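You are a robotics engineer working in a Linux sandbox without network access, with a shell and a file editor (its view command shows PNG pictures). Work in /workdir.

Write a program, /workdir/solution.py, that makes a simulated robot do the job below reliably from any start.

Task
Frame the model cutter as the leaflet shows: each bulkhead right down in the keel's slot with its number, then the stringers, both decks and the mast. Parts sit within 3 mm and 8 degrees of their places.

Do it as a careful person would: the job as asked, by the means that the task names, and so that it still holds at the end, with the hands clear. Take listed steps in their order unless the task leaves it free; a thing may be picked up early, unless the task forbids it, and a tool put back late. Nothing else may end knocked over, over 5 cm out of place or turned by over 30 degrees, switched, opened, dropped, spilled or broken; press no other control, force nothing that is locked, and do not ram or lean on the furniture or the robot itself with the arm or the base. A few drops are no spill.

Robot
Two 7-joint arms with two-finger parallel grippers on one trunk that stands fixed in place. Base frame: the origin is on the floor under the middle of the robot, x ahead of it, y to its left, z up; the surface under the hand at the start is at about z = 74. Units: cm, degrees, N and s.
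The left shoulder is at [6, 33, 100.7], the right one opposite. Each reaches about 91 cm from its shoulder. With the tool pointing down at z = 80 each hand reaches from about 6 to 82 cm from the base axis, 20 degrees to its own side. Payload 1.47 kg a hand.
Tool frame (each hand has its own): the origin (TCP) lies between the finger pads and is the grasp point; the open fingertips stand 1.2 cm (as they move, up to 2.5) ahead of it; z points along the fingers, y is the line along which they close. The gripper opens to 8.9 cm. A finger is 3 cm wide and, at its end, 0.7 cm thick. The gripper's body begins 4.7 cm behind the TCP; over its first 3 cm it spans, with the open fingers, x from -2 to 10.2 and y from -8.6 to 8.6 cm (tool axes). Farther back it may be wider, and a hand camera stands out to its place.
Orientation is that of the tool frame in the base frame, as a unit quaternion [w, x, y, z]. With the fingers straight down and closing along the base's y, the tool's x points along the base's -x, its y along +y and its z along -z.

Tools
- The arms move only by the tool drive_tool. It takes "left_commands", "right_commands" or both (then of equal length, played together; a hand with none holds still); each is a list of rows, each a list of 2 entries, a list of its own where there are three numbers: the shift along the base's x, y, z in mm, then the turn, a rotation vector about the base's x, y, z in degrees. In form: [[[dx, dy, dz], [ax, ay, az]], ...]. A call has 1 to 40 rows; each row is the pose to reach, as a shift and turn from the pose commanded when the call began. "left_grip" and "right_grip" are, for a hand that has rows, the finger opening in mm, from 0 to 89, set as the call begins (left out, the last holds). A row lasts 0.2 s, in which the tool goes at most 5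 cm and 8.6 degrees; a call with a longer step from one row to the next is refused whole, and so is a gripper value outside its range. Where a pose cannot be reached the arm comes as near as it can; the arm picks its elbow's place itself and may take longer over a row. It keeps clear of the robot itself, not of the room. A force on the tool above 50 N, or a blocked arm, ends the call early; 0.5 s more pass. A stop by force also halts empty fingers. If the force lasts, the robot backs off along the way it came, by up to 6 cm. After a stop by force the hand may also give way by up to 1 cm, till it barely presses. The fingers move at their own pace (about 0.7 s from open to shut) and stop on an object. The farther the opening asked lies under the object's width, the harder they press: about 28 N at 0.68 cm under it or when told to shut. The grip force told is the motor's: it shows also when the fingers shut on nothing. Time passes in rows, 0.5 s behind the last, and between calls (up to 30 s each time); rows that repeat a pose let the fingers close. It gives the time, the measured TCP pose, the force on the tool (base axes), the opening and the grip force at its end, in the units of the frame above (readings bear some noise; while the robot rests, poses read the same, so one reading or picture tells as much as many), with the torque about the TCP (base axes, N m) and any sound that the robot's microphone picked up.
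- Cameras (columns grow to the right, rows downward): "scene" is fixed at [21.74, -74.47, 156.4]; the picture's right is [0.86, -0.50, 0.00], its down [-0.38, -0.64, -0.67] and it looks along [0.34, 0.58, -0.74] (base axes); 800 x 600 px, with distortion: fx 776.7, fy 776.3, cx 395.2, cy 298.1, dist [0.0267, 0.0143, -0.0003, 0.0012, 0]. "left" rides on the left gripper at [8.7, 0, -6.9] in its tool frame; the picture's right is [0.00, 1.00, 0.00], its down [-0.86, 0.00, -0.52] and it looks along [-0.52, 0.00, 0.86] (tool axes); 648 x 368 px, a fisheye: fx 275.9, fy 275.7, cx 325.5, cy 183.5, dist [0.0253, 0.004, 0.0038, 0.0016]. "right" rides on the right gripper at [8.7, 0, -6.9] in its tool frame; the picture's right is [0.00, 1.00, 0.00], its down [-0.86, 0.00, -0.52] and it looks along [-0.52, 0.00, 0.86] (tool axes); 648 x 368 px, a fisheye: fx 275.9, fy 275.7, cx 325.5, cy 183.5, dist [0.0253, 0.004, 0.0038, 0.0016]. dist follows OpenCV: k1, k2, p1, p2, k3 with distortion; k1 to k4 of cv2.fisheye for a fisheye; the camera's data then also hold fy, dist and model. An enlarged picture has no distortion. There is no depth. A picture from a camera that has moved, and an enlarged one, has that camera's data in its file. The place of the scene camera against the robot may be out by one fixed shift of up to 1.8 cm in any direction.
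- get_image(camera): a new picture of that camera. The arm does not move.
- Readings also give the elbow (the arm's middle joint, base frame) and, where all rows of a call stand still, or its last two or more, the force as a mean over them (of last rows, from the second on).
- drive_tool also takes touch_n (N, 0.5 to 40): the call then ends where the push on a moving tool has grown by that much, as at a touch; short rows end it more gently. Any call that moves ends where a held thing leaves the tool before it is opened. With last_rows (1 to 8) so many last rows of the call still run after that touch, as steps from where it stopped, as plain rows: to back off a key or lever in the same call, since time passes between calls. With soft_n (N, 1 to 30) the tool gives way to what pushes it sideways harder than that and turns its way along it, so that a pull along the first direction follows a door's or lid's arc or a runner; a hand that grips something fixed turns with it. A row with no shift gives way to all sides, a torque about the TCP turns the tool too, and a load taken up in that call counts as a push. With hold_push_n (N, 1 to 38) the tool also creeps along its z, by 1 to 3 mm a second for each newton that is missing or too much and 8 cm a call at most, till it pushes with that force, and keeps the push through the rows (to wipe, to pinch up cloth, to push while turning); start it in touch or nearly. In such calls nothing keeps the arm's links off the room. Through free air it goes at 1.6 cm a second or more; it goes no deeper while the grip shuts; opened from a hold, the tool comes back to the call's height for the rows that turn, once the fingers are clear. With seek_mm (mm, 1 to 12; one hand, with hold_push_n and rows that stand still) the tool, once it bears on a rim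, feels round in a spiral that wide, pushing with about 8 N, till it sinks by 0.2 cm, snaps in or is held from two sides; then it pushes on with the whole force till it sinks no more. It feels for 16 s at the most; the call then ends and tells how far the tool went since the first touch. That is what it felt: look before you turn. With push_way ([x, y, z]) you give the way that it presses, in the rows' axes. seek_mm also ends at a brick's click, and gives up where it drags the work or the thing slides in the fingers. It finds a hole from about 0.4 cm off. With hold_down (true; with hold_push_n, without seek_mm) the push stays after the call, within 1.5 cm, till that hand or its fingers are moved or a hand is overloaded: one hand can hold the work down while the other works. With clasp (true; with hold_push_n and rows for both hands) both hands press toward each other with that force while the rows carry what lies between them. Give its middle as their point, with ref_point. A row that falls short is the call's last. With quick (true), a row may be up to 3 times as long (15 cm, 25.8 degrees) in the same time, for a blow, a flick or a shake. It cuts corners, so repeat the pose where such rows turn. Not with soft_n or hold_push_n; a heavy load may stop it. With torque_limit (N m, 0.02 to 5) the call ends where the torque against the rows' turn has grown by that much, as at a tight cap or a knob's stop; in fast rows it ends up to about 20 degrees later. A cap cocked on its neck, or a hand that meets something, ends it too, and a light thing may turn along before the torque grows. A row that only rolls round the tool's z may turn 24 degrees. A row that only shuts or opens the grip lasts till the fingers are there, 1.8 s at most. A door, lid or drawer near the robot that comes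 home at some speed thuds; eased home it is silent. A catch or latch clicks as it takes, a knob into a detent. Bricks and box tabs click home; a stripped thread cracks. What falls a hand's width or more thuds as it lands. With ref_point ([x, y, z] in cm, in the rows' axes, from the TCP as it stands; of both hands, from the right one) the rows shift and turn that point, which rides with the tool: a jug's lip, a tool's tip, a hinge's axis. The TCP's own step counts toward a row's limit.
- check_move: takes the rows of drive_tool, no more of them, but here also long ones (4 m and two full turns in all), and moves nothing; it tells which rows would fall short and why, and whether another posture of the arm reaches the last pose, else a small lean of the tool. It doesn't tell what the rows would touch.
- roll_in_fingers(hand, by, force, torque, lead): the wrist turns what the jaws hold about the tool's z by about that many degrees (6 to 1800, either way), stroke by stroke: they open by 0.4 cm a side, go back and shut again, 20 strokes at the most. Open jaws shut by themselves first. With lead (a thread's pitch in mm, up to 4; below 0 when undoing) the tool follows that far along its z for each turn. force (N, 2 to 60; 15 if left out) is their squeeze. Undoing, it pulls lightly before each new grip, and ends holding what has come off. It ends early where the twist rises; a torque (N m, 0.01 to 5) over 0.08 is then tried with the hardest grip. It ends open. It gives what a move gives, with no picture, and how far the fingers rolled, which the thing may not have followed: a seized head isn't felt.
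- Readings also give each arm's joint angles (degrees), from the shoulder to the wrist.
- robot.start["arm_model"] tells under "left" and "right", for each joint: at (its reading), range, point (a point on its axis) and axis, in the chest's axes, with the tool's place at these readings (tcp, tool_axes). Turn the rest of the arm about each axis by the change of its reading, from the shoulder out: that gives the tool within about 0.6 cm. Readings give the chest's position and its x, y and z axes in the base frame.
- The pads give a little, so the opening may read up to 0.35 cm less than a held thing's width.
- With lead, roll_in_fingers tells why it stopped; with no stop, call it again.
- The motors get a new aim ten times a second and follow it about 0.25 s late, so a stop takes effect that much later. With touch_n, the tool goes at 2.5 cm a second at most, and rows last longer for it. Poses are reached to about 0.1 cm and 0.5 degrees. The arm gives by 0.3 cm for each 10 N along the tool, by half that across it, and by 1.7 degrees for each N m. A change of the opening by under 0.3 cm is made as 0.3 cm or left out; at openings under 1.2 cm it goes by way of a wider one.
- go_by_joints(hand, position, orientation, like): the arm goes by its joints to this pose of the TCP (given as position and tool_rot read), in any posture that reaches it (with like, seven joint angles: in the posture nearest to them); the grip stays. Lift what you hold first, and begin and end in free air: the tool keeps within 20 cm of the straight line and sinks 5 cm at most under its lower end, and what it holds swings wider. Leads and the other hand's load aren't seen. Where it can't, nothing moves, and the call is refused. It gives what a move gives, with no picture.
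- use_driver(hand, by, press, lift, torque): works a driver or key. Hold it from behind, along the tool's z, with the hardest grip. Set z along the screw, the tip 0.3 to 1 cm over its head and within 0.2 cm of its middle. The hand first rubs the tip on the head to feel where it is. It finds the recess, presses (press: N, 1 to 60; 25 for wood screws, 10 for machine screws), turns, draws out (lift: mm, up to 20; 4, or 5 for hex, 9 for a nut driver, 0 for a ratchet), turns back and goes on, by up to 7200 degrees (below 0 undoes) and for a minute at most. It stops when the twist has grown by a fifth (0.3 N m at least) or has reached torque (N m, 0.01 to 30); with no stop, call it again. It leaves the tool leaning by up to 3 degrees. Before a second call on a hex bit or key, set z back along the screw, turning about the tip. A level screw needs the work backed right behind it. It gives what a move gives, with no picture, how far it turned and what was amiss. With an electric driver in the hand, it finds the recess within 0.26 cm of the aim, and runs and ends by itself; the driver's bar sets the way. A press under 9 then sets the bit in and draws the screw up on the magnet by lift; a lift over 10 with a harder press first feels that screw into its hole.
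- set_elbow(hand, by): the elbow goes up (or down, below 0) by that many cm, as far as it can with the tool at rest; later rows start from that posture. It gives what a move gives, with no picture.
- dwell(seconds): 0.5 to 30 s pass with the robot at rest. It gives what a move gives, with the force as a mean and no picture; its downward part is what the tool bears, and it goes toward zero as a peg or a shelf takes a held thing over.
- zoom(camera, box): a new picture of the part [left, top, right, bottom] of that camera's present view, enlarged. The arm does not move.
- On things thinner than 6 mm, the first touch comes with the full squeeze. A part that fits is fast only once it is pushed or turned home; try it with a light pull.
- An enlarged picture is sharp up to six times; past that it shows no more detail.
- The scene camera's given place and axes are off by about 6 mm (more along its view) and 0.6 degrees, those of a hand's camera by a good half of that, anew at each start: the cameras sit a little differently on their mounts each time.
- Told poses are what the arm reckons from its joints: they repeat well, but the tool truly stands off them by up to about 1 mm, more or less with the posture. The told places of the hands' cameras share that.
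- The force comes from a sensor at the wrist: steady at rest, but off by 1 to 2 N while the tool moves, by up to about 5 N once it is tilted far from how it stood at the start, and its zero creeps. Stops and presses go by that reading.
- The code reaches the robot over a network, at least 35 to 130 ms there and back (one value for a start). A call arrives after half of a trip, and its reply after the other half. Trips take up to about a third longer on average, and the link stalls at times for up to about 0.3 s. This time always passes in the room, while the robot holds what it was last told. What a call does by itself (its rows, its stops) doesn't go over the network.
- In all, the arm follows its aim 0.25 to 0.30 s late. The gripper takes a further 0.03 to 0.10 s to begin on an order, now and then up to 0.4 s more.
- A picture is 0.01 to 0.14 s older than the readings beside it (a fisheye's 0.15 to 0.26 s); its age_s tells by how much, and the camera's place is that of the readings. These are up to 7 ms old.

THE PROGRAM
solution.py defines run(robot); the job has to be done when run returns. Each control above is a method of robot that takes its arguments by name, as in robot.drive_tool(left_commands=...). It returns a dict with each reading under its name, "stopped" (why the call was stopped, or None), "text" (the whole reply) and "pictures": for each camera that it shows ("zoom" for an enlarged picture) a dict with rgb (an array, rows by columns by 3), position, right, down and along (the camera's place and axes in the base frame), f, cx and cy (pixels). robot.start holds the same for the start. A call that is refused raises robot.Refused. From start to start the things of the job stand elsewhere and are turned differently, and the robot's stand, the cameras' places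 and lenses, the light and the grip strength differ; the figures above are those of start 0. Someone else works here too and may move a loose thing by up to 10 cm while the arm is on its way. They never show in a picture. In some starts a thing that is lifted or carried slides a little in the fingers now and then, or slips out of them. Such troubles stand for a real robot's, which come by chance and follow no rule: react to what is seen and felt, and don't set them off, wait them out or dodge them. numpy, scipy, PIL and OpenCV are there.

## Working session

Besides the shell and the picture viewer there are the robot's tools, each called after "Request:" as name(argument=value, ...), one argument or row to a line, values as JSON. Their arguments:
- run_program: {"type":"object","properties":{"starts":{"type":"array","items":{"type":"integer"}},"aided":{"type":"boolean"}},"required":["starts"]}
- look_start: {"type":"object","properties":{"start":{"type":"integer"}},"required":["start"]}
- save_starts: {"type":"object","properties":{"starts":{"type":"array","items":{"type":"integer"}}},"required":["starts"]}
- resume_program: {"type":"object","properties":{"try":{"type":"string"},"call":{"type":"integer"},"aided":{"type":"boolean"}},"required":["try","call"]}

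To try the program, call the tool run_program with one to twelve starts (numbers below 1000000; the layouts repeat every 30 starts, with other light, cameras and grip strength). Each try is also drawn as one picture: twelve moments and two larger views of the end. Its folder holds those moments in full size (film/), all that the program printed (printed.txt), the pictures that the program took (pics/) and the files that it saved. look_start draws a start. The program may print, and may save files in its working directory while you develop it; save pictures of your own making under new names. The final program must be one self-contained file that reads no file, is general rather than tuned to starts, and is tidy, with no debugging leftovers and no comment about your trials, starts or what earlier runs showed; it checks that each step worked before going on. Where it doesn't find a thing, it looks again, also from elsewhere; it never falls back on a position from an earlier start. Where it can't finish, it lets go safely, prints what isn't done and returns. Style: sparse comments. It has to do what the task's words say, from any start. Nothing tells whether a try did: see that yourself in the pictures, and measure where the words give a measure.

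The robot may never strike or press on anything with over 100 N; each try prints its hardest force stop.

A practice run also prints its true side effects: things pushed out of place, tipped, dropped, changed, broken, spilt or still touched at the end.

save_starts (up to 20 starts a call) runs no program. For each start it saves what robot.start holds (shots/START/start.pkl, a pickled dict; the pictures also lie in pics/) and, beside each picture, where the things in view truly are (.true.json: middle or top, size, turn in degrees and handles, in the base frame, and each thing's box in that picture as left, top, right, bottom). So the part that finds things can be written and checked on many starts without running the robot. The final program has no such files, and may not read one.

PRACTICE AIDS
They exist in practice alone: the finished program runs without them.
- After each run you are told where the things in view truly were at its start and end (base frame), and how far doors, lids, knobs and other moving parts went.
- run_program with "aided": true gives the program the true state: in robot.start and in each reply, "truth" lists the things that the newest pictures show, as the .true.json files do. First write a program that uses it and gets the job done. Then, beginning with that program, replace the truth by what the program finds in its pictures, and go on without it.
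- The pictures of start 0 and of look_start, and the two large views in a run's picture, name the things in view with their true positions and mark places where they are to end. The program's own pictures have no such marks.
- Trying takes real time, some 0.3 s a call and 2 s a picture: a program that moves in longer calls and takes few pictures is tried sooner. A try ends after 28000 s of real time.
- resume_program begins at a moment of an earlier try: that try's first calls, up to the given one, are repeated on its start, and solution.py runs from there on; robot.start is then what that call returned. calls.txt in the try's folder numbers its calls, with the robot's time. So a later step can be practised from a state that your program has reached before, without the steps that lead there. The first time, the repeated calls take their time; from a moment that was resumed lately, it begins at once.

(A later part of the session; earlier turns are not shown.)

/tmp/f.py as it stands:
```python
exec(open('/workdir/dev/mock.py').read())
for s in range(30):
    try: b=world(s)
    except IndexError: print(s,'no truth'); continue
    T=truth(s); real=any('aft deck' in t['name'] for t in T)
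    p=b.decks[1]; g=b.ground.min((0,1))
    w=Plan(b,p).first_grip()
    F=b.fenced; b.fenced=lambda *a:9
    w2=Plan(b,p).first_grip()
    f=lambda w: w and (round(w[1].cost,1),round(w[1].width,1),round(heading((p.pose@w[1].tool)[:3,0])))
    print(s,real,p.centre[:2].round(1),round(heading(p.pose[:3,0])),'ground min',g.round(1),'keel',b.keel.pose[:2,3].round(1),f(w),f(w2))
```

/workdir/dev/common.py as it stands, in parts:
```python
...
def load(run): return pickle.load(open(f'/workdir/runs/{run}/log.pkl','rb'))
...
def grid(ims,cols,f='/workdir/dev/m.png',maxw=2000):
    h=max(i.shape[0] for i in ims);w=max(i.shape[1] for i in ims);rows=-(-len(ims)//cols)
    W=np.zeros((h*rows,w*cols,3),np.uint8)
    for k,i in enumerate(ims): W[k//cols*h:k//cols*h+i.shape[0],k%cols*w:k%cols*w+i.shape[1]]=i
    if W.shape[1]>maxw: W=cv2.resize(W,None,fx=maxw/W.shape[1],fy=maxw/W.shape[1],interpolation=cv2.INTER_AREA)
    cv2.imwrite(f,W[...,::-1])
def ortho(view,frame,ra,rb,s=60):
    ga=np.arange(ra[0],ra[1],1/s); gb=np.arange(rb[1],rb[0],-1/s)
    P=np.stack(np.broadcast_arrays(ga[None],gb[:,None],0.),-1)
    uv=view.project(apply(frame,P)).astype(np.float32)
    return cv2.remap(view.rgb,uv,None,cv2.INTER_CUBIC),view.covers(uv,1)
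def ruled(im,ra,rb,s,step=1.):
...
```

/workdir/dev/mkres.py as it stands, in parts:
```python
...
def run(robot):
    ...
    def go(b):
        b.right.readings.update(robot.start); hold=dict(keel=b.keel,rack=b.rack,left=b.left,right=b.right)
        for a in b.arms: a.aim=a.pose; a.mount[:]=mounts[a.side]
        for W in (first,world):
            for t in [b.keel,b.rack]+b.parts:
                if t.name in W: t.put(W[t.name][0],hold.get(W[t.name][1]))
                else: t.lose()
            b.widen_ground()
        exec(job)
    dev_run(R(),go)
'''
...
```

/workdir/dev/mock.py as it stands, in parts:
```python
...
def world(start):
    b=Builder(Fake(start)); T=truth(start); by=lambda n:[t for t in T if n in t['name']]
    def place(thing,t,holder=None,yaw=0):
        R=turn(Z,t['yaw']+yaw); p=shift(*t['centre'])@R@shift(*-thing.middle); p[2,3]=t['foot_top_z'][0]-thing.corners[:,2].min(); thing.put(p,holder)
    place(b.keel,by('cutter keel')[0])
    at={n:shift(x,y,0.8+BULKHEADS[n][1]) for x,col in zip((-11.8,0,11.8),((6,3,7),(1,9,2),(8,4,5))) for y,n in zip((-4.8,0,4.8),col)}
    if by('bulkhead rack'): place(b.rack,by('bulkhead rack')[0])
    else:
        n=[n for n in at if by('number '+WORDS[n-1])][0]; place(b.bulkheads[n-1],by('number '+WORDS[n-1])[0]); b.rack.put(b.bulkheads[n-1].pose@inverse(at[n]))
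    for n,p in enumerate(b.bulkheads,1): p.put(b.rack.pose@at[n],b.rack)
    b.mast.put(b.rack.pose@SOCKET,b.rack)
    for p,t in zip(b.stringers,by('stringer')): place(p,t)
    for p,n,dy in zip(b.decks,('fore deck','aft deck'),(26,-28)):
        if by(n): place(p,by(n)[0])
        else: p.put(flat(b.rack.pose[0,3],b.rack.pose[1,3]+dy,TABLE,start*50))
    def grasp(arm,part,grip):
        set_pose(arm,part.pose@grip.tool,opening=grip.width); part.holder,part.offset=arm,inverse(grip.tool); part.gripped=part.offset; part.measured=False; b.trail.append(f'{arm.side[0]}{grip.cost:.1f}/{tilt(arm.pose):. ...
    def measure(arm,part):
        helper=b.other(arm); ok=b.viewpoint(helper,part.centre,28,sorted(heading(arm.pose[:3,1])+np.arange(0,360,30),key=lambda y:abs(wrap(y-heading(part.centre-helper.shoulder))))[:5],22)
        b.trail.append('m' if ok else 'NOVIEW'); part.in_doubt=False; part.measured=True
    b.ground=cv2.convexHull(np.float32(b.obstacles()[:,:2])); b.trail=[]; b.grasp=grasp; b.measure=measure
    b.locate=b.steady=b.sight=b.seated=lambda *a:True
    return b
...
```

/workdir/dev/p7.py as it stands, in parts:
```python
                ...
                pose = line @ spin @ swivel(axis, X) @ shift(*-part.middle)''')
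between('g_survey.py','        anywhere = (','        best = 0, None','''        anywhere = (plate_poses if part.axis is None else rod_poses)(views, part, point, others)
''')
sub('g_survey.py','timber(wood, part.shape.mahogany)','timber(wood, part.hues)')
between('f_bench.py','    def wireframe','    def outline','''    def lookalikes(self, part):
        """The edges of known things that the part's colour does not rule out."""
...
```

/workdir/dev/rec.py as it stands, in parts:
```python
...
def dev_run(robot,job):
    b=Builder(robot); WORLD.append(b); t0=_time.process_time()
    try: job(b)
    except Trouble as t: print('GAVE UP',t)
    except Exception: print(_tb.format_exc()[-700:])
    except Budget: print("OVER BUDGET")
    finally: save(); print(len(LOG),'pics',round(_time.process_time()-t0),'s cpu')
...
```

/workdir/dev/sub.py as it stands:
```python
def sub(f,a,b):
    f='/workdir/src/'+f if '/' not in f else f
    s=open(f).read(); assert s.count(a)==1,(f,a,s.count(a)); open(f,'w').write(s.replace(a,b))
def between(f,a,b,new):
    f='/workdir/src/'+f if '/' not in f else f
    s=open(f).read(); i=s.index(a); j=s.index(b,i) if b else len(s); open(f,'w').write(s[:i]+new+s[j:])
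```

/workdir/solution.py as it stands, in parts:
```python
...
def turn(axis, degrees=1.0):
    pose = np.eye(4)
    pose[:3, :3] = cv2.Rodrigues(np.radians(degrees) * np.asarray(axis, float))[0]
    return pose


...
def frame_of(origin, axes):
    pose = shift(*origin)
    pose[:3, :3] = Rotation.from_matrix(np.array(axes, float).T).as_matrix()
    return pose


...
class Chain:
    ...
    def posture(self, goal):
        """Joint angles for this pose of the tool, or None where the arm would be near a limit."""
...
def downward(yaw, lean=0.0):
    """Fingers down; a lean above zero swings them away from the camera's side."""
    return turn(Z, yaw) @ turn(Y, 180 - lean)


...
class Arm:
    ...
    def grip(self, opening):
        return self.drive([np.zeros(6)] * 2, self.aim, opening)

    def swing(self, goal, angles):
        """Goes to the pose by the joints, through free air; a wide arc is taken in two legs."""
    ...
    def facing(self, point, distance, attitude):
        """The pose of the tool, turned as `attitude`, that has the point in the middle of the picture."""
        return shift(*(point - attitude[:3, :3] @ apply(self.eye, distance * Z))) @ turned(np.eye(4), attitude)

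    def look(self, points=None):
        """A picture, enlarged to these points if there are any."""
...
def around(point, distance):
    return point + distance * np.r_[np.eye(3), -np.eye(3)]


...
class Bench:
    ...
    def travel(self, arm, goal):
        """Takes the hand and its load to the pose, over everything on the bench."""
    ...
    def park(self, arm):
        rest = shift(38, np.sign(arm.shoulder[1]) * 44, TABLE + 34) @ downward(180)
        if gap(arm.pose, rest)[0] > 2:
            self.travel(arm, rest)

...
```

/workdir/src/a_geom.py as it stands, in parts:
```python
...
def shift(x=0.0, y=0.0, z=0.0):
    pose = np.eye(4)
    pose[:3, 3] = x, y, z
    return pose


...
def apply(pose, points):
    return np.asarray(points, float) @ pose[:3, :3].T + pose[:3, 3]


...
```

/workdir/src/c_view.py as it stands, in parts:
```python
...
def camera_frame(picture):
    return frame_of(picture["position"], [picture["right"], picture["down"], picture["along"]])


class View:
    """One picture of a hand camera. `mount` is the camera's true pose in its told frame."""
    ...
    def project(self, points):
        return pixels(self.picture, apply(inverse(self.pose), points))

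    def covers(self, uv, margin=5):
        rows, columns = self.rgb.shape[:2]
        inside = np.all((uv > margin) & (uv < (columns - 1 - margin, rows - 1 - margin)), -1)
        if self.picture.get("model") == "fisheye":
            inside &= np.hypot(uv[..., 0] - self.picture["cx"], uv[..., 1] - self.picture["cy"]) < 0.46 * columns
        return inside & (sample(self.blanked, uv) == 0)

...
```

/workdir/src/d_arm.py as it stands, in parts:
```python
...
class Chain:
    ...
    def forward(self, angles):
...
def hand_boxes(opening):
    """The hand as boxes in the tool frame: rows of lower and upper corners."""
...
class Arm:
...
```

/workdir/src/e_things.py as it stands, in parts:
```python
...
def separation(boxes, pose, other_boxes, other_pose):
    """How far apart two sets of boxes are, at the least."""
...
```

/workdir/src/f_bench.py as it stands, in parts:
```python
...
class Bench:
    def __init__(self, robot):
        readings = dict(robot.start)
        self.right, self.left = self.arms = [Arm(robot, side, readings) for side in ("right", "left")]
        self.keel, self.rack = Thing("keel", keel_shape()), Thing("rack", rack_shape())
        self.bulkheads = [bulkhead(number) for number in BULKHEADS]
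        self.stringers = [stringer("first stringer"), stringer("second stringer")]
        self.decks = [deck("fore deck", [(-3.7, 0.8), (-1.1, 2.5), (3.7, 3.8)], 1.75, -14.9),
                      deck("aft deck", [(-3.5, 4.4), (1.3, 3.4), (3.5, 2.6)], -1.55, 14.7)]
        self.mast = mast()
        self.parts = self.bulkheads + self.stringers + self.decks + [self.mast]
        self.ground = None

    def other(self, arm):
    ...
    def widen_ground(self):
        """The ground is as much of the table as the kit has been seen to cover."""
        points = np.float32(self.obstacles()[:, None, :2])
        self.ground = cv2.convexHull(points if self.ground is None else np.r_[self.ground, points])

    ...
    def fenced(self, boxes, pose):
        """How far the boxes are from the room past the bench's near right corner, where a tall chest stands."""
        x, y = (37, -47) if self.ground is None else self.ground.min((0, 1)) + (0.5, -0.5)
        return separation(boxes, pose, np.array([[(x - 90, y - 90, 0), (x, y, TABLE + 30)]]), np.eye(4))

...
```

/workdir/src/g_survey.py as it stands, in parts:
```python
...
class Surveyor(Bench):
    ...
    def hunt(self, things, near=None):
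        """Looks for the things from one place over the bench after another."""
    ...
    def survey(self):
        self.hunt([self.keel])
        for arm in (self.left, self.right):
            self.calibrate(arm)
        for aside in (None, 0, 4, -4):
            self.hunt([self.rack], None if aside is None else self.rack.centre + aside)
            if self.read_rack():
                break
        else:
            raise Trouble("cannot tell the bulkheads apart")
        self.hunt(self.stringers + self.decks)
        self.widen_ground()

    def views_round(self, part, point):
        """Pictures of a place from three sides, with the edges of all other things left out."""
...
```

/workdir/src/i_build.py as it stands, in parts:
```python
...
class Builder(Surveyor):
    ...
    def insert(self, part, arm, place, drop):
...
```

View /workdir/dev/m.png

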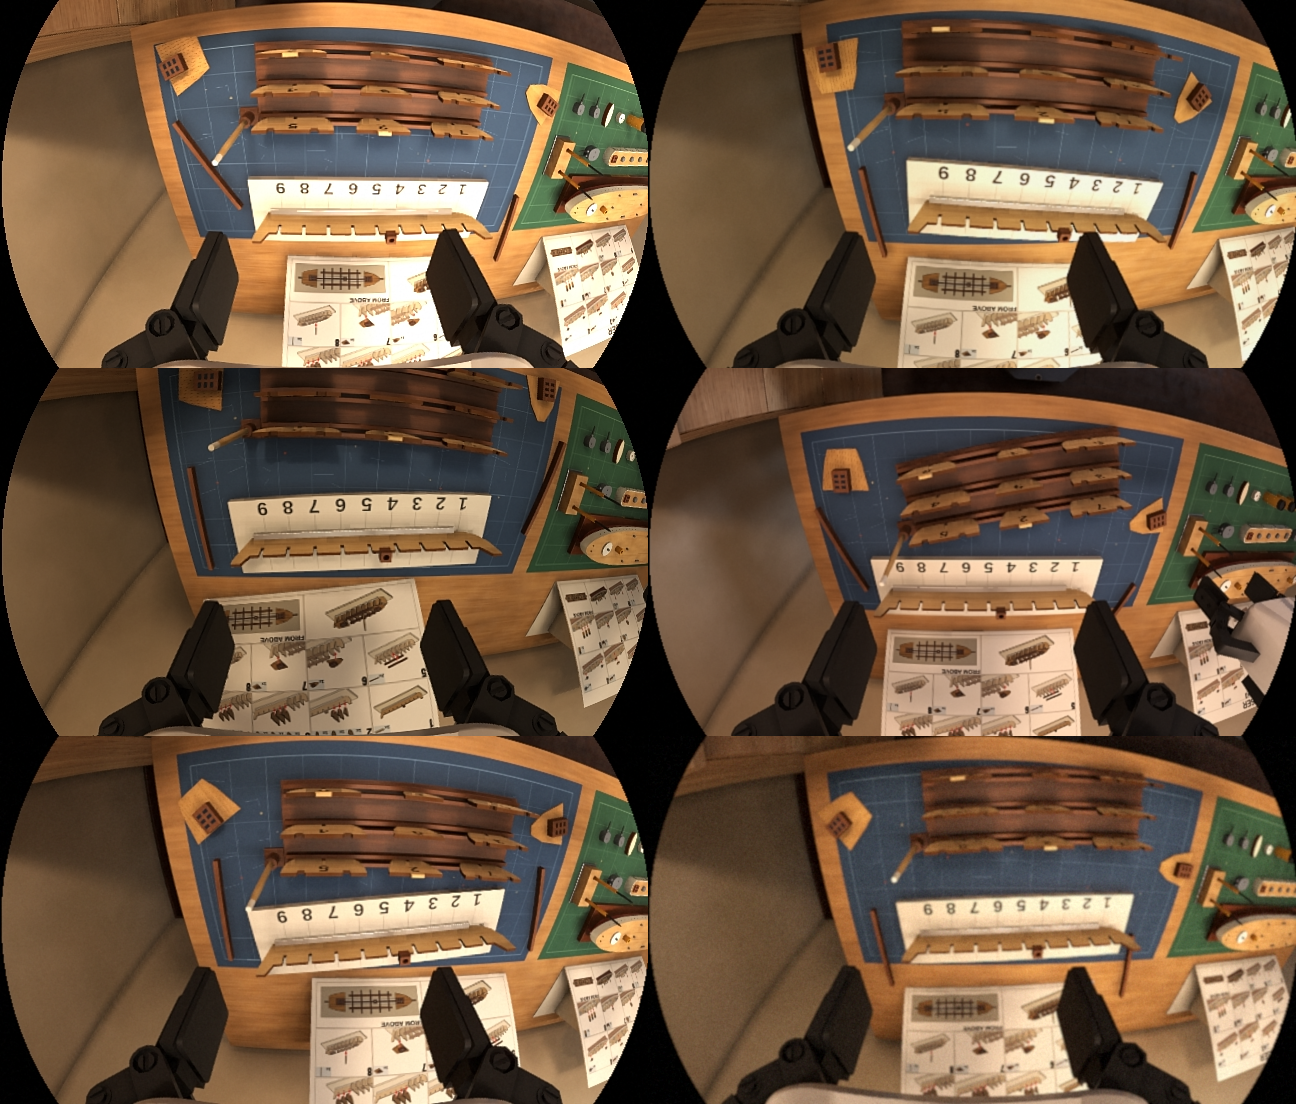

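```bash
cd /workdir; cat > /tmp/c.py <<'E'
exec(open('/workdir/dev/common.py').read())
ims=[]
for s in (12,15,16,3,9,1):
    st=pickle.load(open(f'/workdir/shots/{s}/start.pkl','rb')); p=st['pictures']['scene']
    ims.append(p['rgb'][250:,150:].copy())
grid(ims,3)
E
python3 /tmp/c.py
```

```text
(no output)
```

View /workdir/dev/m.png

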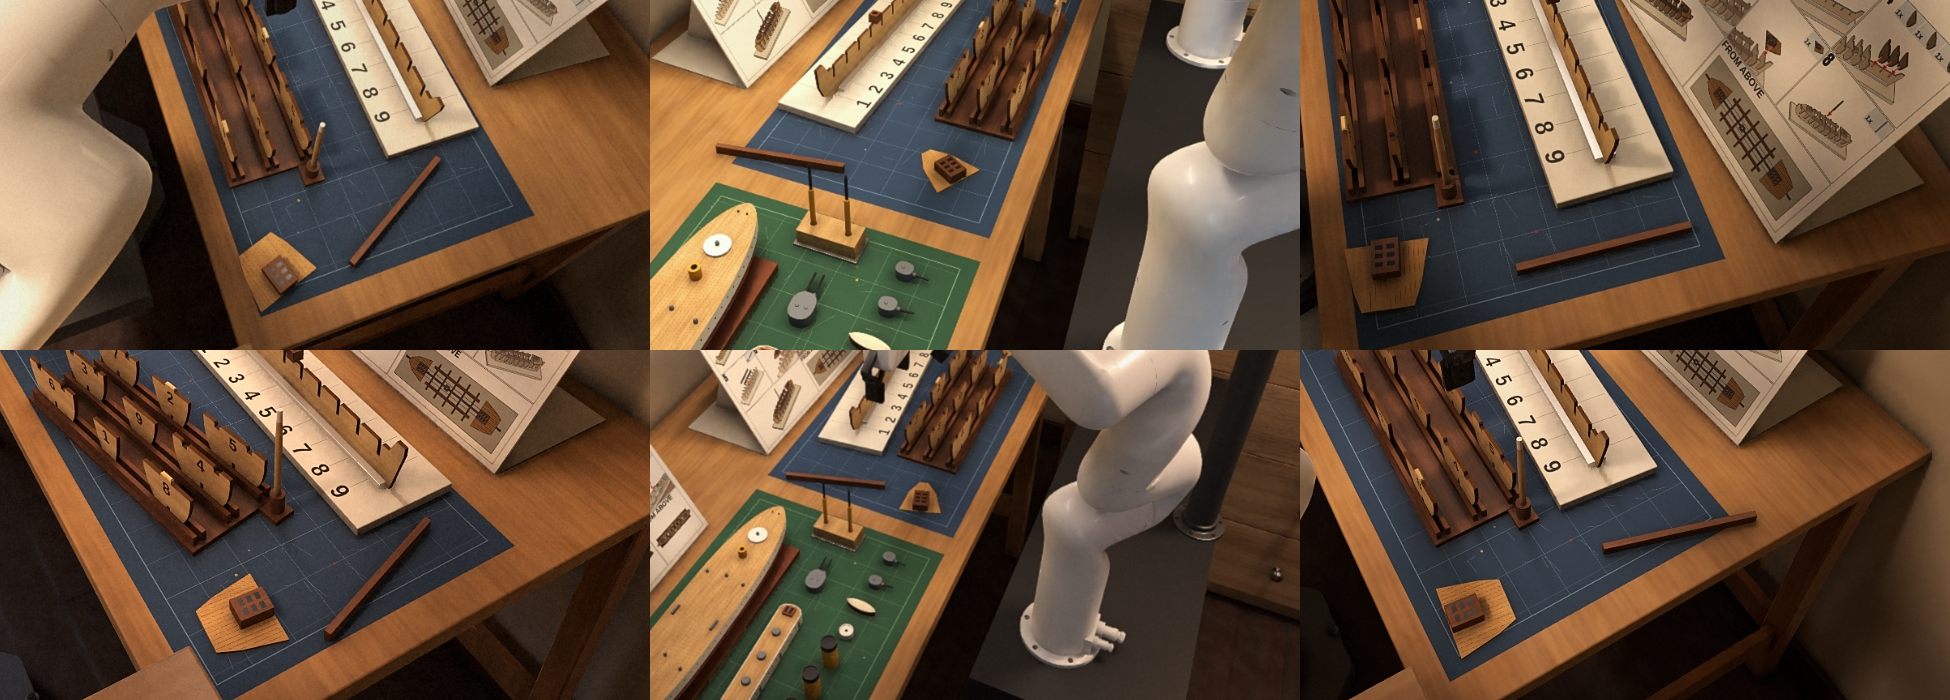

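```bash
cd /workdir; cat > /tmp/c.py <<'E'
exec(open('/workdir/dev/common.py').read())
def hit(p,u,v,z):
    d=np.array(p['along'])+(u-p['cx'])/p['f']*np.array(p['right'])+(v-p['cy'])/p['f']*np.array(p['down'])
    return np.array(p['position'])+d*(z-p['position'][2])/d[2]
for s,c,m in ((3,(340,547),(365,582)),(1,(258,568),(303,581))):
    p=pickle.load(open(f'/workdir/shots/{s}/start.pkl','rb'))['pictures']['scene']
    print(s,p['position'],[hit(p,*c,z) for z in (90,94,97,100)],hit(p,*m,74))
ims=[]
for s in range(30):
    p=pickle.load(open(f'/workdir/shots/{s}/start.pkl','rb'))['pictures']['right']
    v=View(p,camera_frame(p),np.eye(4),None)
    im,c=ortho(v,shift(z=74),(10,50),(-75,-35),6); im[~c]=0
    ims.append(ruled(im,(10,50),(-75,-35),6,10))
grid(ims,8)
E
python3 /tmp/c.py
```

```text
3 [ 18.64 -86.97 144.42] [array([ 31.966, -55.513,  90.   ]), array([ 30.987, -57.825,  94.   ]), array([ 30.252, -59.559,  97.   ]), array([ 29.518, -61.293, 100.   ])] [ 36.24  -50.888  74.   ]
1 [ 28.86 -78.68 155.05] [array([ 30.817, -51.161,  90.   ]), array([ 30.696, -52.853,  94.   ]), array([ 30.606, -54.122,  97.   ]), array([ 30.516, -55.391, 100.   ])] [ 34.914 -48.029  74.   ]
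```

View /workdir/dev/m.png

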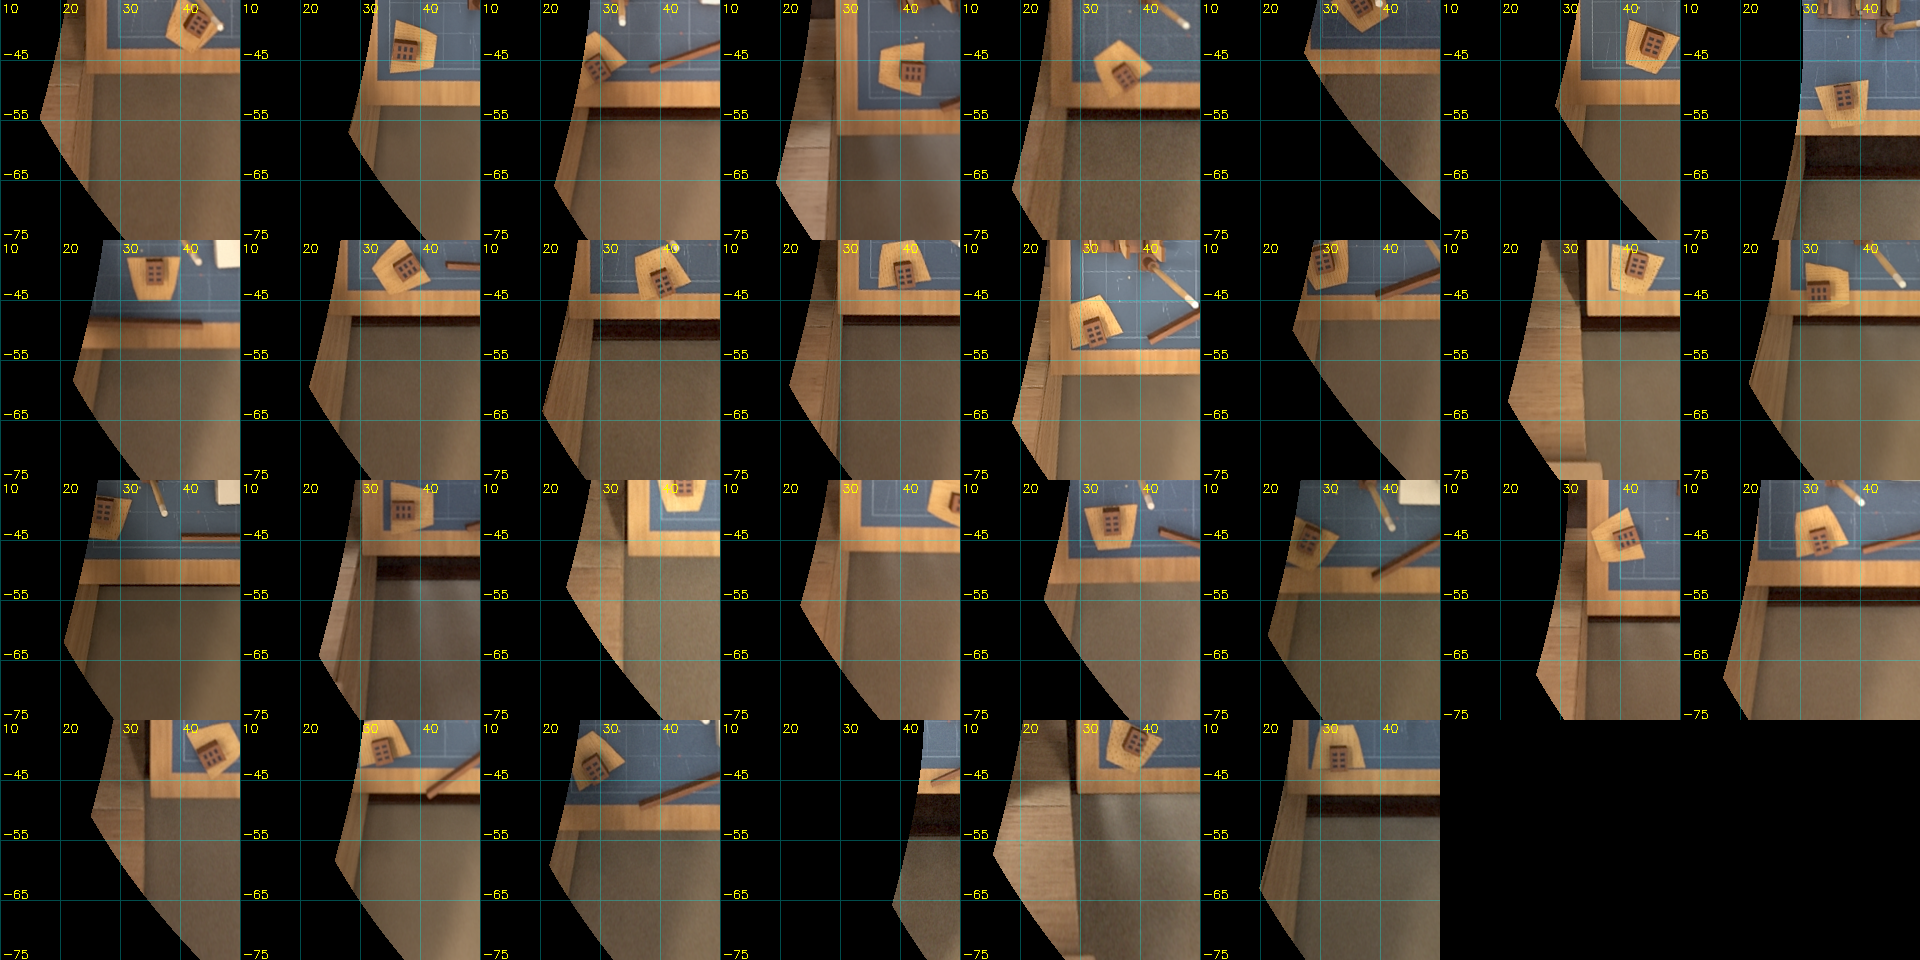

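```bash
cd /workdir; grep -h "short stopped" runs/021_start{1,12}/notes.txt | cut -c150-300; grep -n " 141[0-9]\.\| 142[0-2]\." runs/021_start1/calls.txt | cut -c1-420; grep -n " 138[0-9]\." runs/021_start12/calls.txt | cut -c1-420
```

```text
pose is now the measured one [5.28 0.72 -4.59 -1.34 -5.05 -0.93] [-43.1 -18.4 3 154.8 57.3 48.9 -119.5]
pose is now the measured one [5.16 0.77 -4.5 -1.66 -5.53 -1.02] [-41.3 -18.5 1.7 155.1 56.9 47.7 -119.1]
pose is now the measured one [3.92 0.42 -3.32 -0.59 -6.01 -0.65] [-42.3 -15.7 3.1 155.3 58.5 46.8 -121.4]
ow the measured one [-6.4 -5.83 -0.47 0.94 0.82 -71.07] [-49.5 -18.5 -0.6 141 0.2 56.4 -1.3]
ow the measured one [-2.05 -4.7 -0.86 0.72 1.6 -26.76] [-52.2 -16.8 0.1 139 -0.2 56.1 16.2]
ow the measured one [-3.1 -2.59 -0.55 0.29 0.21 -16.08] [-60.7 -24.3 1.3 145.5 0.4 58.4 69.2]
ow the measured one [-8.37 -3.81 -1.72 -0.04 -0.12 -71.98] [-59.4 -24.8 1.1 143.8 0.7 61 84.2]
629:629 1412.5 s go_by_joints
630:630 1413.8 s drive_tool
631:631 1415.2 s drive_tool
632:632 1416.2 s go_by_joints
633:633 1417.6 s drive_tool
634:634 1419.0 s drive_tool
635:635 1420.0 s go_by_joints
636:636 1421.4 s drive_tool
637:637 1422.9 s drive_tool
615:615 1381.2 s go_by_joints
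616:616 1382.5 s drive_tool
617:617 1382.7 s zoom
618:618 1384.7 s go_by_joints
619:619 1386.1 s go_by_joints
620:620 1388.2 s go_by_joints
```

```bash
cd /workdir; cat > /tmp/c.py <<'E'
exec(open('/workdir/dev/mock.py').read())
for s,corner,A in ((1,(30.8,-54.5),[[-43.1,-18.4,3,154.8,57.3,48.9,-119.5],[-42.3,-15.7,3.1,155.3,58.5,46.8,-121.4]]),(12,(23.7,-59.3),[[-49.5,-18.5,-0.6,141,0.2,56.4,-1.3],[-52.2,-16.8,0.1,139,-0.2,56.1,16.2],[-60.7,-24.3,1.3,145.5,0.4,58.4,69.2],[-59.4,-24.8,1.1,143.8,0.7,61,84.2]])):
    b=world(s)
    for a in A:
        pose,pts,ax=b.right.chain.forward(np.array(a,float))
        x,y=corner
        print(s,pose[:3,3].round(1),'x',pose[:3,0].round(2),'z',pose[:3,2].round(2),[round(separation(hand_boxes(8.9),pose,np.array([[(x-90,y-90,0),(x,y,h)]]),np.eye(4)),1) for h in (97,100)],'wrist',pts[5].round(1))
E
python3 /tmp/c.py
```

```text
1 [ 39.8 -46.9  89.5] x [0.6  0.48 0.64] z [ 0.52  0.37 -0.77] [np.float64(-0.2), np.float64(-2.1)] wrist [ 25.2 -49.  110.7]
1 [ 39.6 -46.7  87.7] x [0.61 0.48 0.63] z [ 0.51  0.38 -0.78] [np.float64(-1.2), np.float64(-3.1)] wrist [ 25.6 -48.9 109.3]
12 [ 29.7 -61.2  93.8] x [ 0.66 -0.75  0.02] z [ 0.02 -0.01 -1.  ] [np.float64(-0.7), np.float64(-1.7)] wrist [ 24.4 -55.1 118.3]
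12 [ 29.3 -63.   94.1] x [ 0.37 -0.93  0.03] z [ 0.02 -0.03 -1.  ] [np.float64(-1.0), np.float64(-2.2)] wrist [ 24.3 -56.4 118.6]
12 [ 23.2 -62.1  93.8] x [-0.63 -0.78  0.01] z [ 0.   -0.01 -1.  ] [np.float64(-1.2), np.float64(-1.5)] wrist [ 19.4 -55.4 118.5]
12 [ 23.9 -61.7  95. ] x [-0.8 -0.6 -0. ] z [ 0.  0. -1.] [np.float64(0.2), np.float64(-0.3)] wrist [ 19.9 -55.2 119.7]
```

```bash
cd /workdir; cat > /tmp/ed.py <<'E'
import sys; sys.path.insert(0,'/workdir/dev')
from sub import *
sub('f_bench.py','''        self.ground = None
''','''        self.ground, self.corner = None, (37, -47)
''')
sub('f_bench.py','''        x, y = (37, -47) if self.ground is None else self.ground.min((0, 1)) + (0.5, -0.5)
''','''        x, y = self.corner
''')
sub('f_bench.py','TABLE + 30)]]','TABLE + 28)]]')
sub('g_survey.py','''        self.hunt(self.stringers + self.decks)
        self.widen_ground()
''','''        self.hunt(self.stringers + self.decks)
        self.widen_ground()
        self.corner = self.ground.min((0, 1)) - (2.5, 1.5)
''')
sub('/workdir/dev/mock.py','b.trail=[]; b.grasp=grasp;','b.corner=b.ground.min((0,1))-(2.5,1.5); b.trail=[]; b.grasp=grasp;')
sub('/workdir/dev/mkres.py','''            b.widen_ground()
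''','''            b.widen_ground()
            if W is first: b.corner=b.ground.min((0,1))-(2.5,1.5)
''')
E
python3 /tmp/ed.py; python3 /tmp/f.py | cut -d' ' -f1,3- | sed 's/ground.*\] (/ (/' ; grep -n "ground" dev/why.py
```

```text
0 [ 42.2 -39.5] -123  (0.0, 2.8, -123) (0.0, 2.8, -123)
1 [ 39.4 -42.8] -6  (0.5, 3.7, 84) (0.5, 3.7, 84)
2 [ 28.4 -44.2] 122  (0.0, 2.8, -58) (0.0, 2.8, -58)
3 [ 40.5 -46.1] 176  (0.0, 2.8, -4) (0.0, 2.8, -4)
4 [ 36.2 -45.4] 126  (0.0, 2.8, -54) (0.0, 2.8, -54)
5 [ 37.3 -35.8] -59  (0.0, 2.8, -59) (0.0, 2.8, -59)
6 [ 44.5 -42.9] -109  (0.0, 2.8, -109) (0.0, 2.8, -109)
7 [ 37.6 -52.3] -82  (0.5, 3.7, 8) (0.5, 3.7, 8)
8 [ 35.2 -40.8] -89  (0.0, 2.8, -89) (0.0, 2.8, -89)
9 [ 36.7 -39.7] -146  (0.5, 3.7, -56) (0.0, 2.8, -146)
10 [ 39.4 -39.5] 112  (0.0, 2.8, -68) (0.0, 2.8, -68)
11 [ 40.4 -38.6] 99  (0.0, 2.8, -81) (0.0, 2.8, -81)
12 [ 31.7 -48.1] 107  (0.0, 2.8, 107) (0.0, 2.8, 107)
13 [ 31.5 -38.2] -76  (0.0, 2.8, 104) (0.0, 2.8, 104)
14 [ 42.2 -40. ] -105  (0.0, 2.8, 75) (0.0, 2.8, 75)
15 [ 34.5 -42.8] 3  (np.float64(6.0), np.float64(7.5), -72) (0.0, 2.8, -177)
16 [ 27.  -41.2] -97 ground min [ 22.4 -45. ] keel [ 51.6 -16.7] None (0.8, 2.8, -97)
17 [ 38.2 -39.4] 0  (0.0, 2.8, 0) (0.0, 2.8, 0)
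18 [ 43.8 -36.2] -89  (0.0, 2.8, -89) (0.0, 2.8, -89)
19 [ 48.4 -38.3] 169  (0.0, 2.8, -11) (0.0, 2.8, -11)
20 [ 35.7 -42.9] -86  (0.5, 3.7, 4) (0.5, 3.7, 4)
21 [ 28.1 -44.5] -113  (0.4, 2.8, 67) (0.4, 2.8, 67)
22 [ 39.6 -44.7] -161  (0.5, 3.7, -71) (0.0, 2.8, -161)
23 [ 33.1 -43. ] 105  (0.0, 2.8, -75) (0.0, 2.8, -75)
24 [ 45.9 -38.7] 28  (0.5, 3.7, 118) (0.0, 2.8, -152)
25 [ 33.4 -38.3] 105  (0.0, 2.8, 105) (0.0, 2.8, 105)
26 [ 28.5 -40.5] 123  (0.4, 2.8, -57) (0.4, 2.8, -57)
27 [ 38.3 -38. ] -157  (0.0, 2.8, -157) (0.0, 2.8, -157)
28 [ 38.4 -39.5] -115  (0.5, 3.7, -25) (0.0, 2.8, -115)
29 [ 33.2 -39.4] 92  (0.0, 2.8, 92) (0.0, 2.8, 92)
```

```bash
cd /workdir; cat > /tmp/c.py <<'E'
exec(open('/workdir/dev/common.py').read())
def wire(im,view,pose,boxes,s,o):
    for lo,hi in boxes:
        C=np.array(list(itertools.product(*zip(lo,hi))))
        for i,j in itertools.combinations(range(8),2):
            if (C[i]!=C[j]).sum()==1:
                P=(view.project(apply(pose,np.linspace(C[i],C[j],6)))-o)*s
                cv2.polylines(im,[P.round().astype(np.int32)],False,(0,255,0),1,cv2.LINE_AA)
ims=[]
for s in range(30):
    st=pickle.load(open(f'/workdir/shots/{s}/start.pkl','rb')); p=st['pictures']['scene']; v=View(p,camera_frame(p),np.eye(4),None)
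    for side in ('left','right'):
        a=Arm(None,side,st); uv=v.project(apply(a.pose,[[3,0,-14],[3,0,2]]))
        if v.covers(uv,25).all():
            c=uv.mean(0); o=np.clip(c-130,0,(540,340)).astype(int)
            im=cv2.resize((255*(p['rgb'][o[1]:o[1]+260,o[0]:o[0]+260]/255)**.55).astype(np.uint8),None,fx=1.8,fy=1.8,interpolation=cv2.INTER_CUBIC)
            wire(im,v,a.pose,hand_boxes(8.9)[:2],1.8,o); cv2.putText(im,f'{s}{side}',(5,15),0,.5,(255,255,0)); ims.append(im)
print(len(ims)); grid(ims[:12],4)
E
python3 /tmp/c.py
```

```text
29
```

View /workdir/dev/m.png

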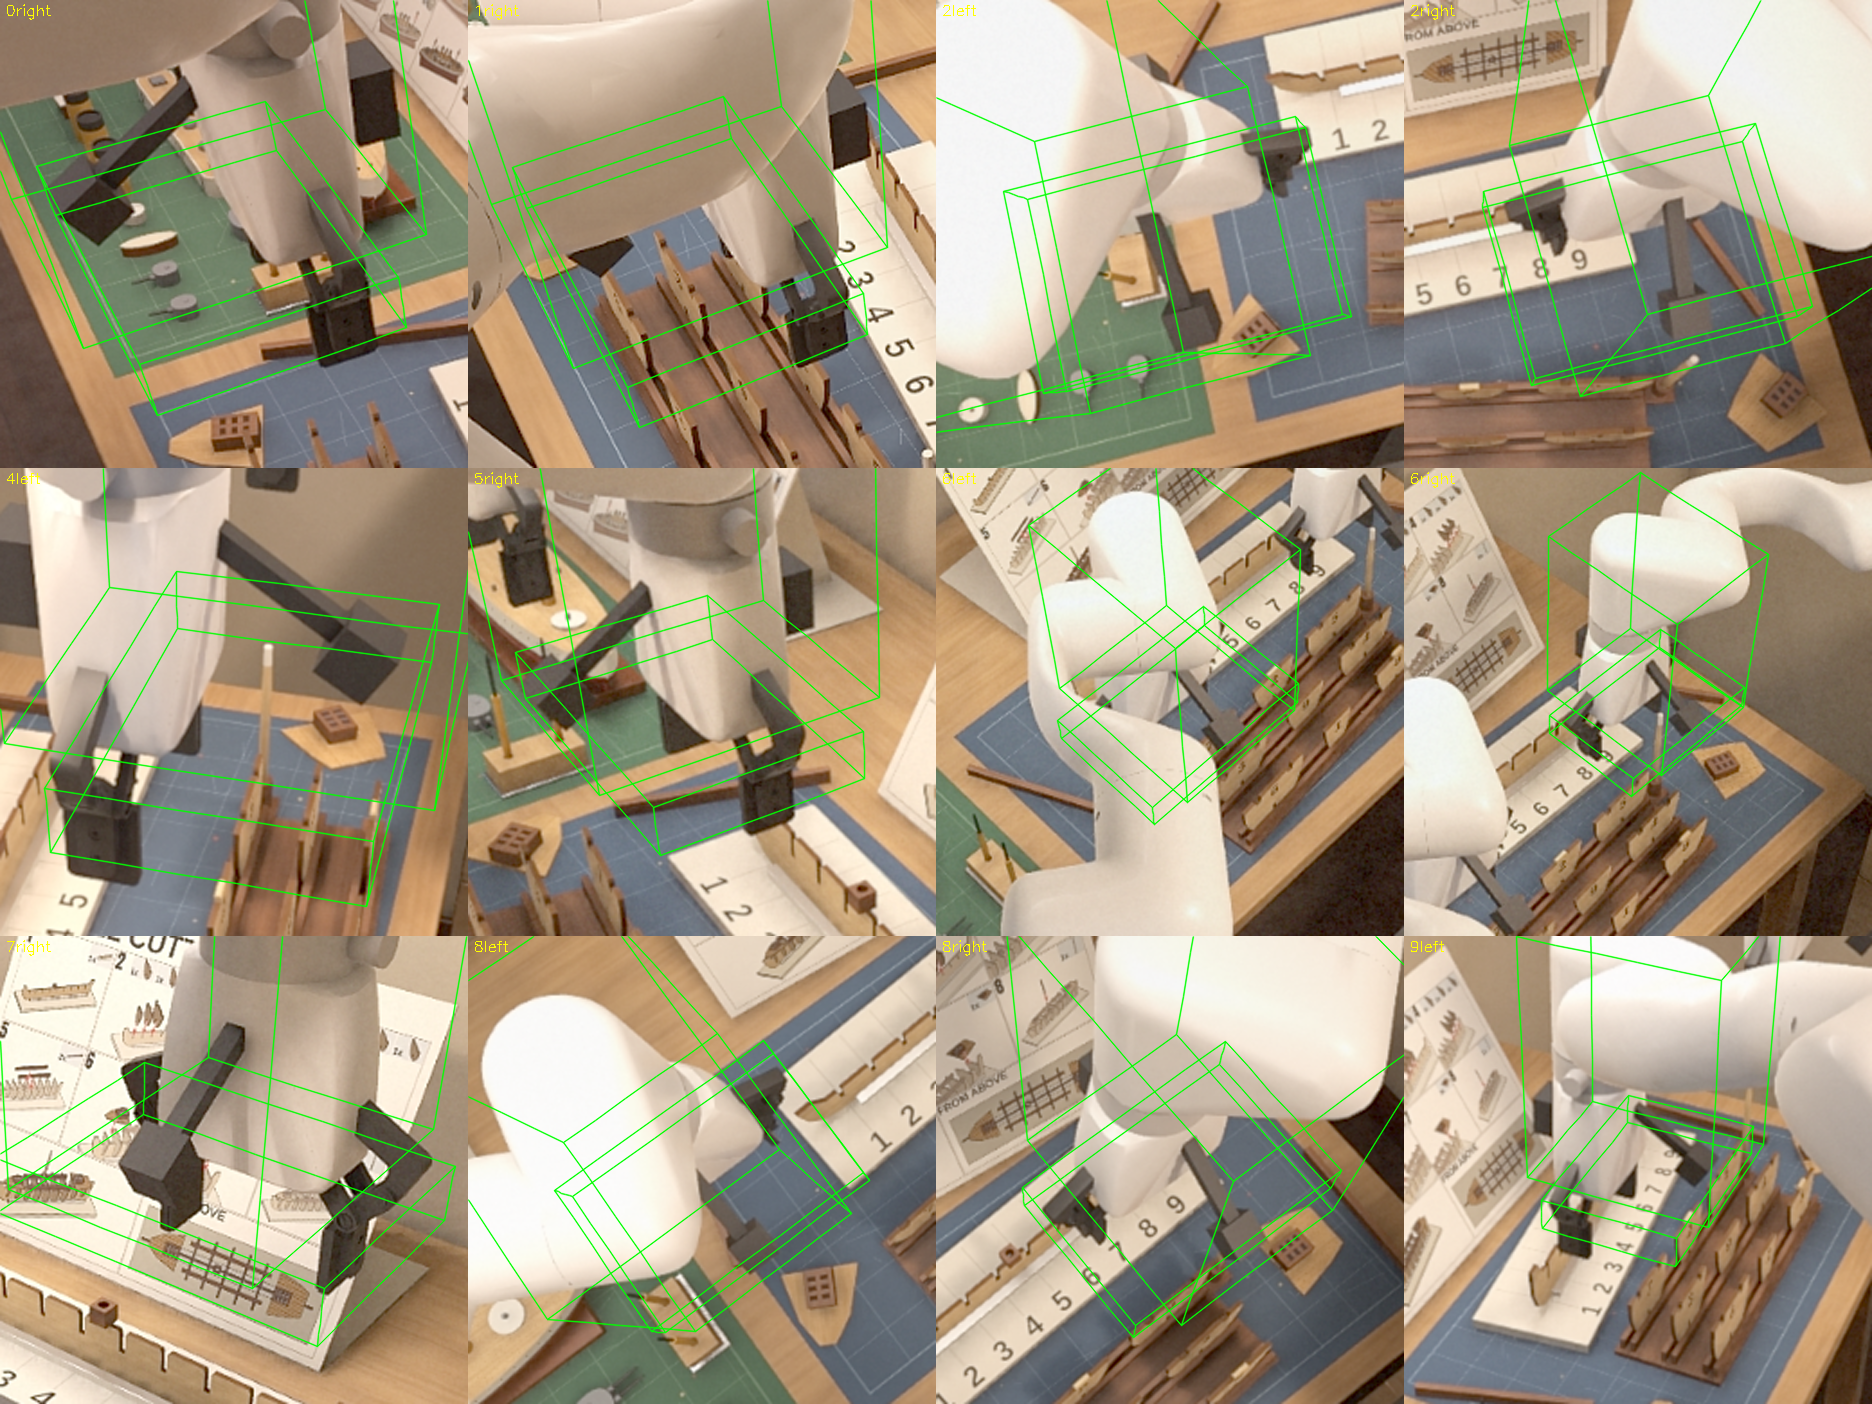

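```bash
cd /workdir; cat > dev/e12.py <<'E'
def run(robot):
    def job(b):
        R,L=b.right,b.left
        base=shift(45,-5,101)@turn(X,34)
        mid=apply(base@downward(0),(0,0,-11))
        for k,(yaw,op) in enumerate(((180,8.9),(90,8.9),(0,8.9),(-90,8.9),(-90,0),(180,0))):
            pose=base@downward(yaw)
            if k==0:
                b.park(L); b.travel(R,pose); b.travel(L,L.facing(mid,36,downward(-90,25)))
            else: R.swing(pose,R.chain.posture(pose))
            R.grip(op); L.look(around(mid,15))
    dev_run(robot,job)
E
cat src/*.py dev/rec.py dev/e12.py > solution.py
```

```text
(no output)
```

Request:
run_program(
  starts=[0],
  aided=true,
)

```text
start 0: the program ran to its end; ended at 24 s after 11 calls; force stops 0; side effects: none; picture: runs/024_start0/film.png
truly, at the start (base frame, cm): cutter keel middle [56.5, -9.3, 78.6], turned -95.0 degrees; number one bulkhead middle [32.6, -10.3, 77.6], turned -97.0 degrees; number two bulkhead middle [42.1, -11.4, 78.1], turned -97.0 degrees; number three bulkhead middle [38.7, 0.9, 78.0], turned -97.0 degrees; number four bulkhead middle [36.0, -22.5, 78.0], turned -97.0 degrees; number five bulkhead middle [40.8, -23.1, 78.0], turned -97.0 degrees; number six bulkhead middle [34.0, 1.5, 78.0], turned -97.0 degrees; number seven bulkhead middle [43.5, 0.3, 77.9], turned -97.0 degrees; number eight bulkhead middle [31.2, -22.0, 78.1], turned -97.0 degrees; number nine bulkhead middle [37.4, -10.8, 77.5], turned -97.0 degrees; stringer middle [49.3, 19.6, 74.7], turned -17.0 degrees; stringer middle [73.3, -37.1, 74.7], turned -24.0 degrees; pointed fore deck middle [33.3, 14.0, 74.9], turned -19.0 degrees; blunt aft deck middle [42.2, -39.5, 74.9], turned -123.0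 degrees; wooden mast middle [39.9, -30.2, 82.3], turned 83.0 degrees; bulkhead rack middle [37.2, -12.3, 75.7], turned -97.0 degrees
truly, at the end (base frame, cm): cutter keel middle [56.5, -9.3, 78.6], turned -95.0 degrees; number one bulkhead middle [32.6, -10.3, 77.6], turned -97.0 degrees; number two bulkhead middle [42.1, -11.4, 78.1], turned -97.0 degrees; number three bulkhead middle [38.7, 0.9, 78.0], turned -97.0 degrees; number four bulkhead middle [36.0, -22.5, 78.0], turned -97.0 degrees; number five bulkhead middle [40.8, -23.1, 78.0], turned -97.0 degrees; number six bulkhead middle [34.0, 1.5, 78.0], turned -97.0 degrees; number seven bulkhead middle [43.5, 0.3, 77.9], turned -97.0 degrees; number eight bulkhead middle [31.2, -22.0, 78.1], turned -97.0 degrees; number nine bulkhead middle [37.4, -10.8, 77.5], turned -97.0 degrees; stringer middle [49.3, 19.6, 74.7], turned -17.0 degrees; stringer middle [73.3, -37.1, 74.7], turned -24.0 degrees; pointed fore deck middle [33.3, 14.0, 74.9], turned -19.0 degrees; blunt aft deck middle [42.2, -39.5, 74.9], turned -123.0 degrees; wooden mast middle [39.9, -30.2, 82.3], turned 83.0 degrees; bulkhead rack middle [37.2, -12.3, 75.7], turned -97.0 degrees
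Traceback (most recent call last):
  File "solution.py", line 2147, in dev_run
    try: job(b)
         ~~~^^^
  File "solution.py", line 2170, in job
    else: R.swing(pose,R.chain.posture(pose))
          ~~~~~~~^^^^^^^^^^^^^^^^^^^^^^^^^^^^
  File "solution.py", line 975, in swing
    postures = np.linspace(self.angles, angles, 9)
TypeError: unsupported operand type(s) for -: 'NoneType' and 'float'

2 pics 0 s cpu
```

```bash
cd /workdir; cat > dev/e12.py <<'E'
def run(robot):
    def job(b):
        R,L=b.right,b.left
        base=shift(45,-5,101)@turn(X,34)
        mid=apply(base@downward(0),(0,0,-11))
        for k,(yaw,op) in enumerate(((180,8.9),(90,8.9),(90,0),(-90,0),(-90,8.9),(-90,4))):
            pose=base@downward(yaw)
            if k==0:
                b.park(L); b.travel(R,pose); b.travel(L,L.facing(mid,36,downward(-90,25)))
            elif R.chain.posture(pose) is not None: R.swing(pose,R.chain.posture(pose))
            R.grip(op); L.look(around(mid,15))
    dev_run(robot,job)
E
cat src/*.py dev/rec.py dev/e12.py > solution.py
cat > dev/hb.py <<'E'
exec(open('/workdir/dev/common.py').read())
def wire(im,view,pose,boxes,s,o,col=(0,255,0)):
    for lo,hi in boxes:
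        C=np.array(list(itertools.product(*zip(lo,hi))))
        for i,j in itertools.combinations(range(8),2):
            if (C[i]!=C[j]).sum()==1:
                P=(view.project(apply(pose,np.linspace(C[i],C[j],6)))-o)*s
                cv2.polylines(im,[P.round().astype(np.int32)],False,col,1,cv2.LINE_AA)
ims=[]
for e in load(sys.argv[1]):
    v=View(e['pic'],e['told'],e['mount'],None); T=e['other'][0]
    d=T[:3,:3].T@v.pose[:3,2]
    if sys.argv[2]=='o':
        F=T@(frame_of((0,0,0),[X,-Z,Y]) if abs(d[1])>.7 else frame_of((0,0,0),[Y,-Z,-X]))
        im,c=ortho(v,F,(-13,13),(-3,27),22); ims.append(ruled(im,(-13,13),(-3,27),22,2))
    else:
        im=(255*(v.rgb/255)**.55).astype(np.uint8).copy(); wire(im,v,T,hand_boxes(e['other'][1])[:-6],1,0); ims.append(im)
grid(ims,3)
E
```

```text
(no output)
```

Request:
run_program(
  starts=[0],
  aided=true,
)

```text
start 0: the program ran to its end; ended at 38 s after 23 calls; force stops 0; side effects: none; picture: runs/025_start0/film.png
truly, at the start (base frame, cm): cutter keel middle [56.5, -9.3, 78.6], turned -95.0 degrees; number one bulkhead middle [32.6, -10.3, 77.6], turned -97.0 degrees; number two bulkhead middle [42.1, -11.4, 78.1], turned -97.0 degrees; number three bulkhead middle [38.7, 0.9, 78.0], turned -97.0 degrees; number four bulkhead middle [36.0, -22.5, 78.0], turned -97.0 degrees; number five bulkhead middle [40.8, -23.1, 78.0], turned -97.0 degrees; number six bulkhead middle [34.0, 1.5, 78.0], turned -97.0 degrees; number seven bulkhead middle [43.5, 0.3, 77.9], turned -97.0 degrees; number eight bulkhead middle [31.2, -22.0, 78.1], turned -97.0 degrees; number nine bulkhead middle [37.4, -10.8, 77.5], turned -97.0 degrees; stringer middle [49.3, 19.6, 74.7], turned -17.0 degrees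; stringer middle [73.3, -37.1, 74.7], turned -24.0 degrees; pointed fore deck middle [33.3, 14.0, 74.9], turned -19.0 degrees; blunt aft deck middle [42.2, -39.5, 74.9], turned -123.0 degrees; wooden mast middle [39.9, -30.2, 82.3], turned 83.0 degrees; bulkhead rack middle [37.2, -12.3, 75.7], turned -97.0 degrees
truly, at the end (base frame, cm): cutter keel middle [56.5, -9.3, 78.6], turned -95.0 degrees; number one bulkhead middle [32.6, -10.3, 77.6], turned -97.0 degrees; number two bulkhead middle [42.1, -11.4, 78.1], turned -97.0 degrees; number three bulkhead middle [38.7, 0.9, 78.0], turned -97.0 degrees; number four bulkhead middle [36.0, -22.5, 78.0], turned -97.0 degrees; number five bulkhead middle [40.8, -23.1, 78.0], turned -97.0 degrees; number six bulkhead middle [34.0, 1.5, 78.0], turned -97.0 degrees; number seven bulkhead middle [43.5, 0.3, 77.9], turned -97.0 degrees; number eight bulkhead middle [31.2, -22.0, 78.1], turned -97.0 degrees; number nine bulkhead middle [37.4, -10.8, 77.5], turned -97.0 degrees; stringer middle [49.3, 19.6, 74.7], turned -17.0 degrees; stringer middle [73.3, -37.1, 74.7], turned -24.0 degrees; pointed fore deck middle [33.3, 14.0, 74.9], turned -19.0 degrees; blunt aft deck middle [42.2, -39.5, 74.9], turned -123.0 degrees; wooden mast middle [39.9, -30.2, 82.3], turned 83.0 degrees; bulkhead rack middle [37.2, -12.3, 75.7], turned -97.0 degrees
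6 pics 1 s cpu
```

```bash
cd /workdir; python3 dev/hb.py 025_start0 o
```

```text
(no output)
```

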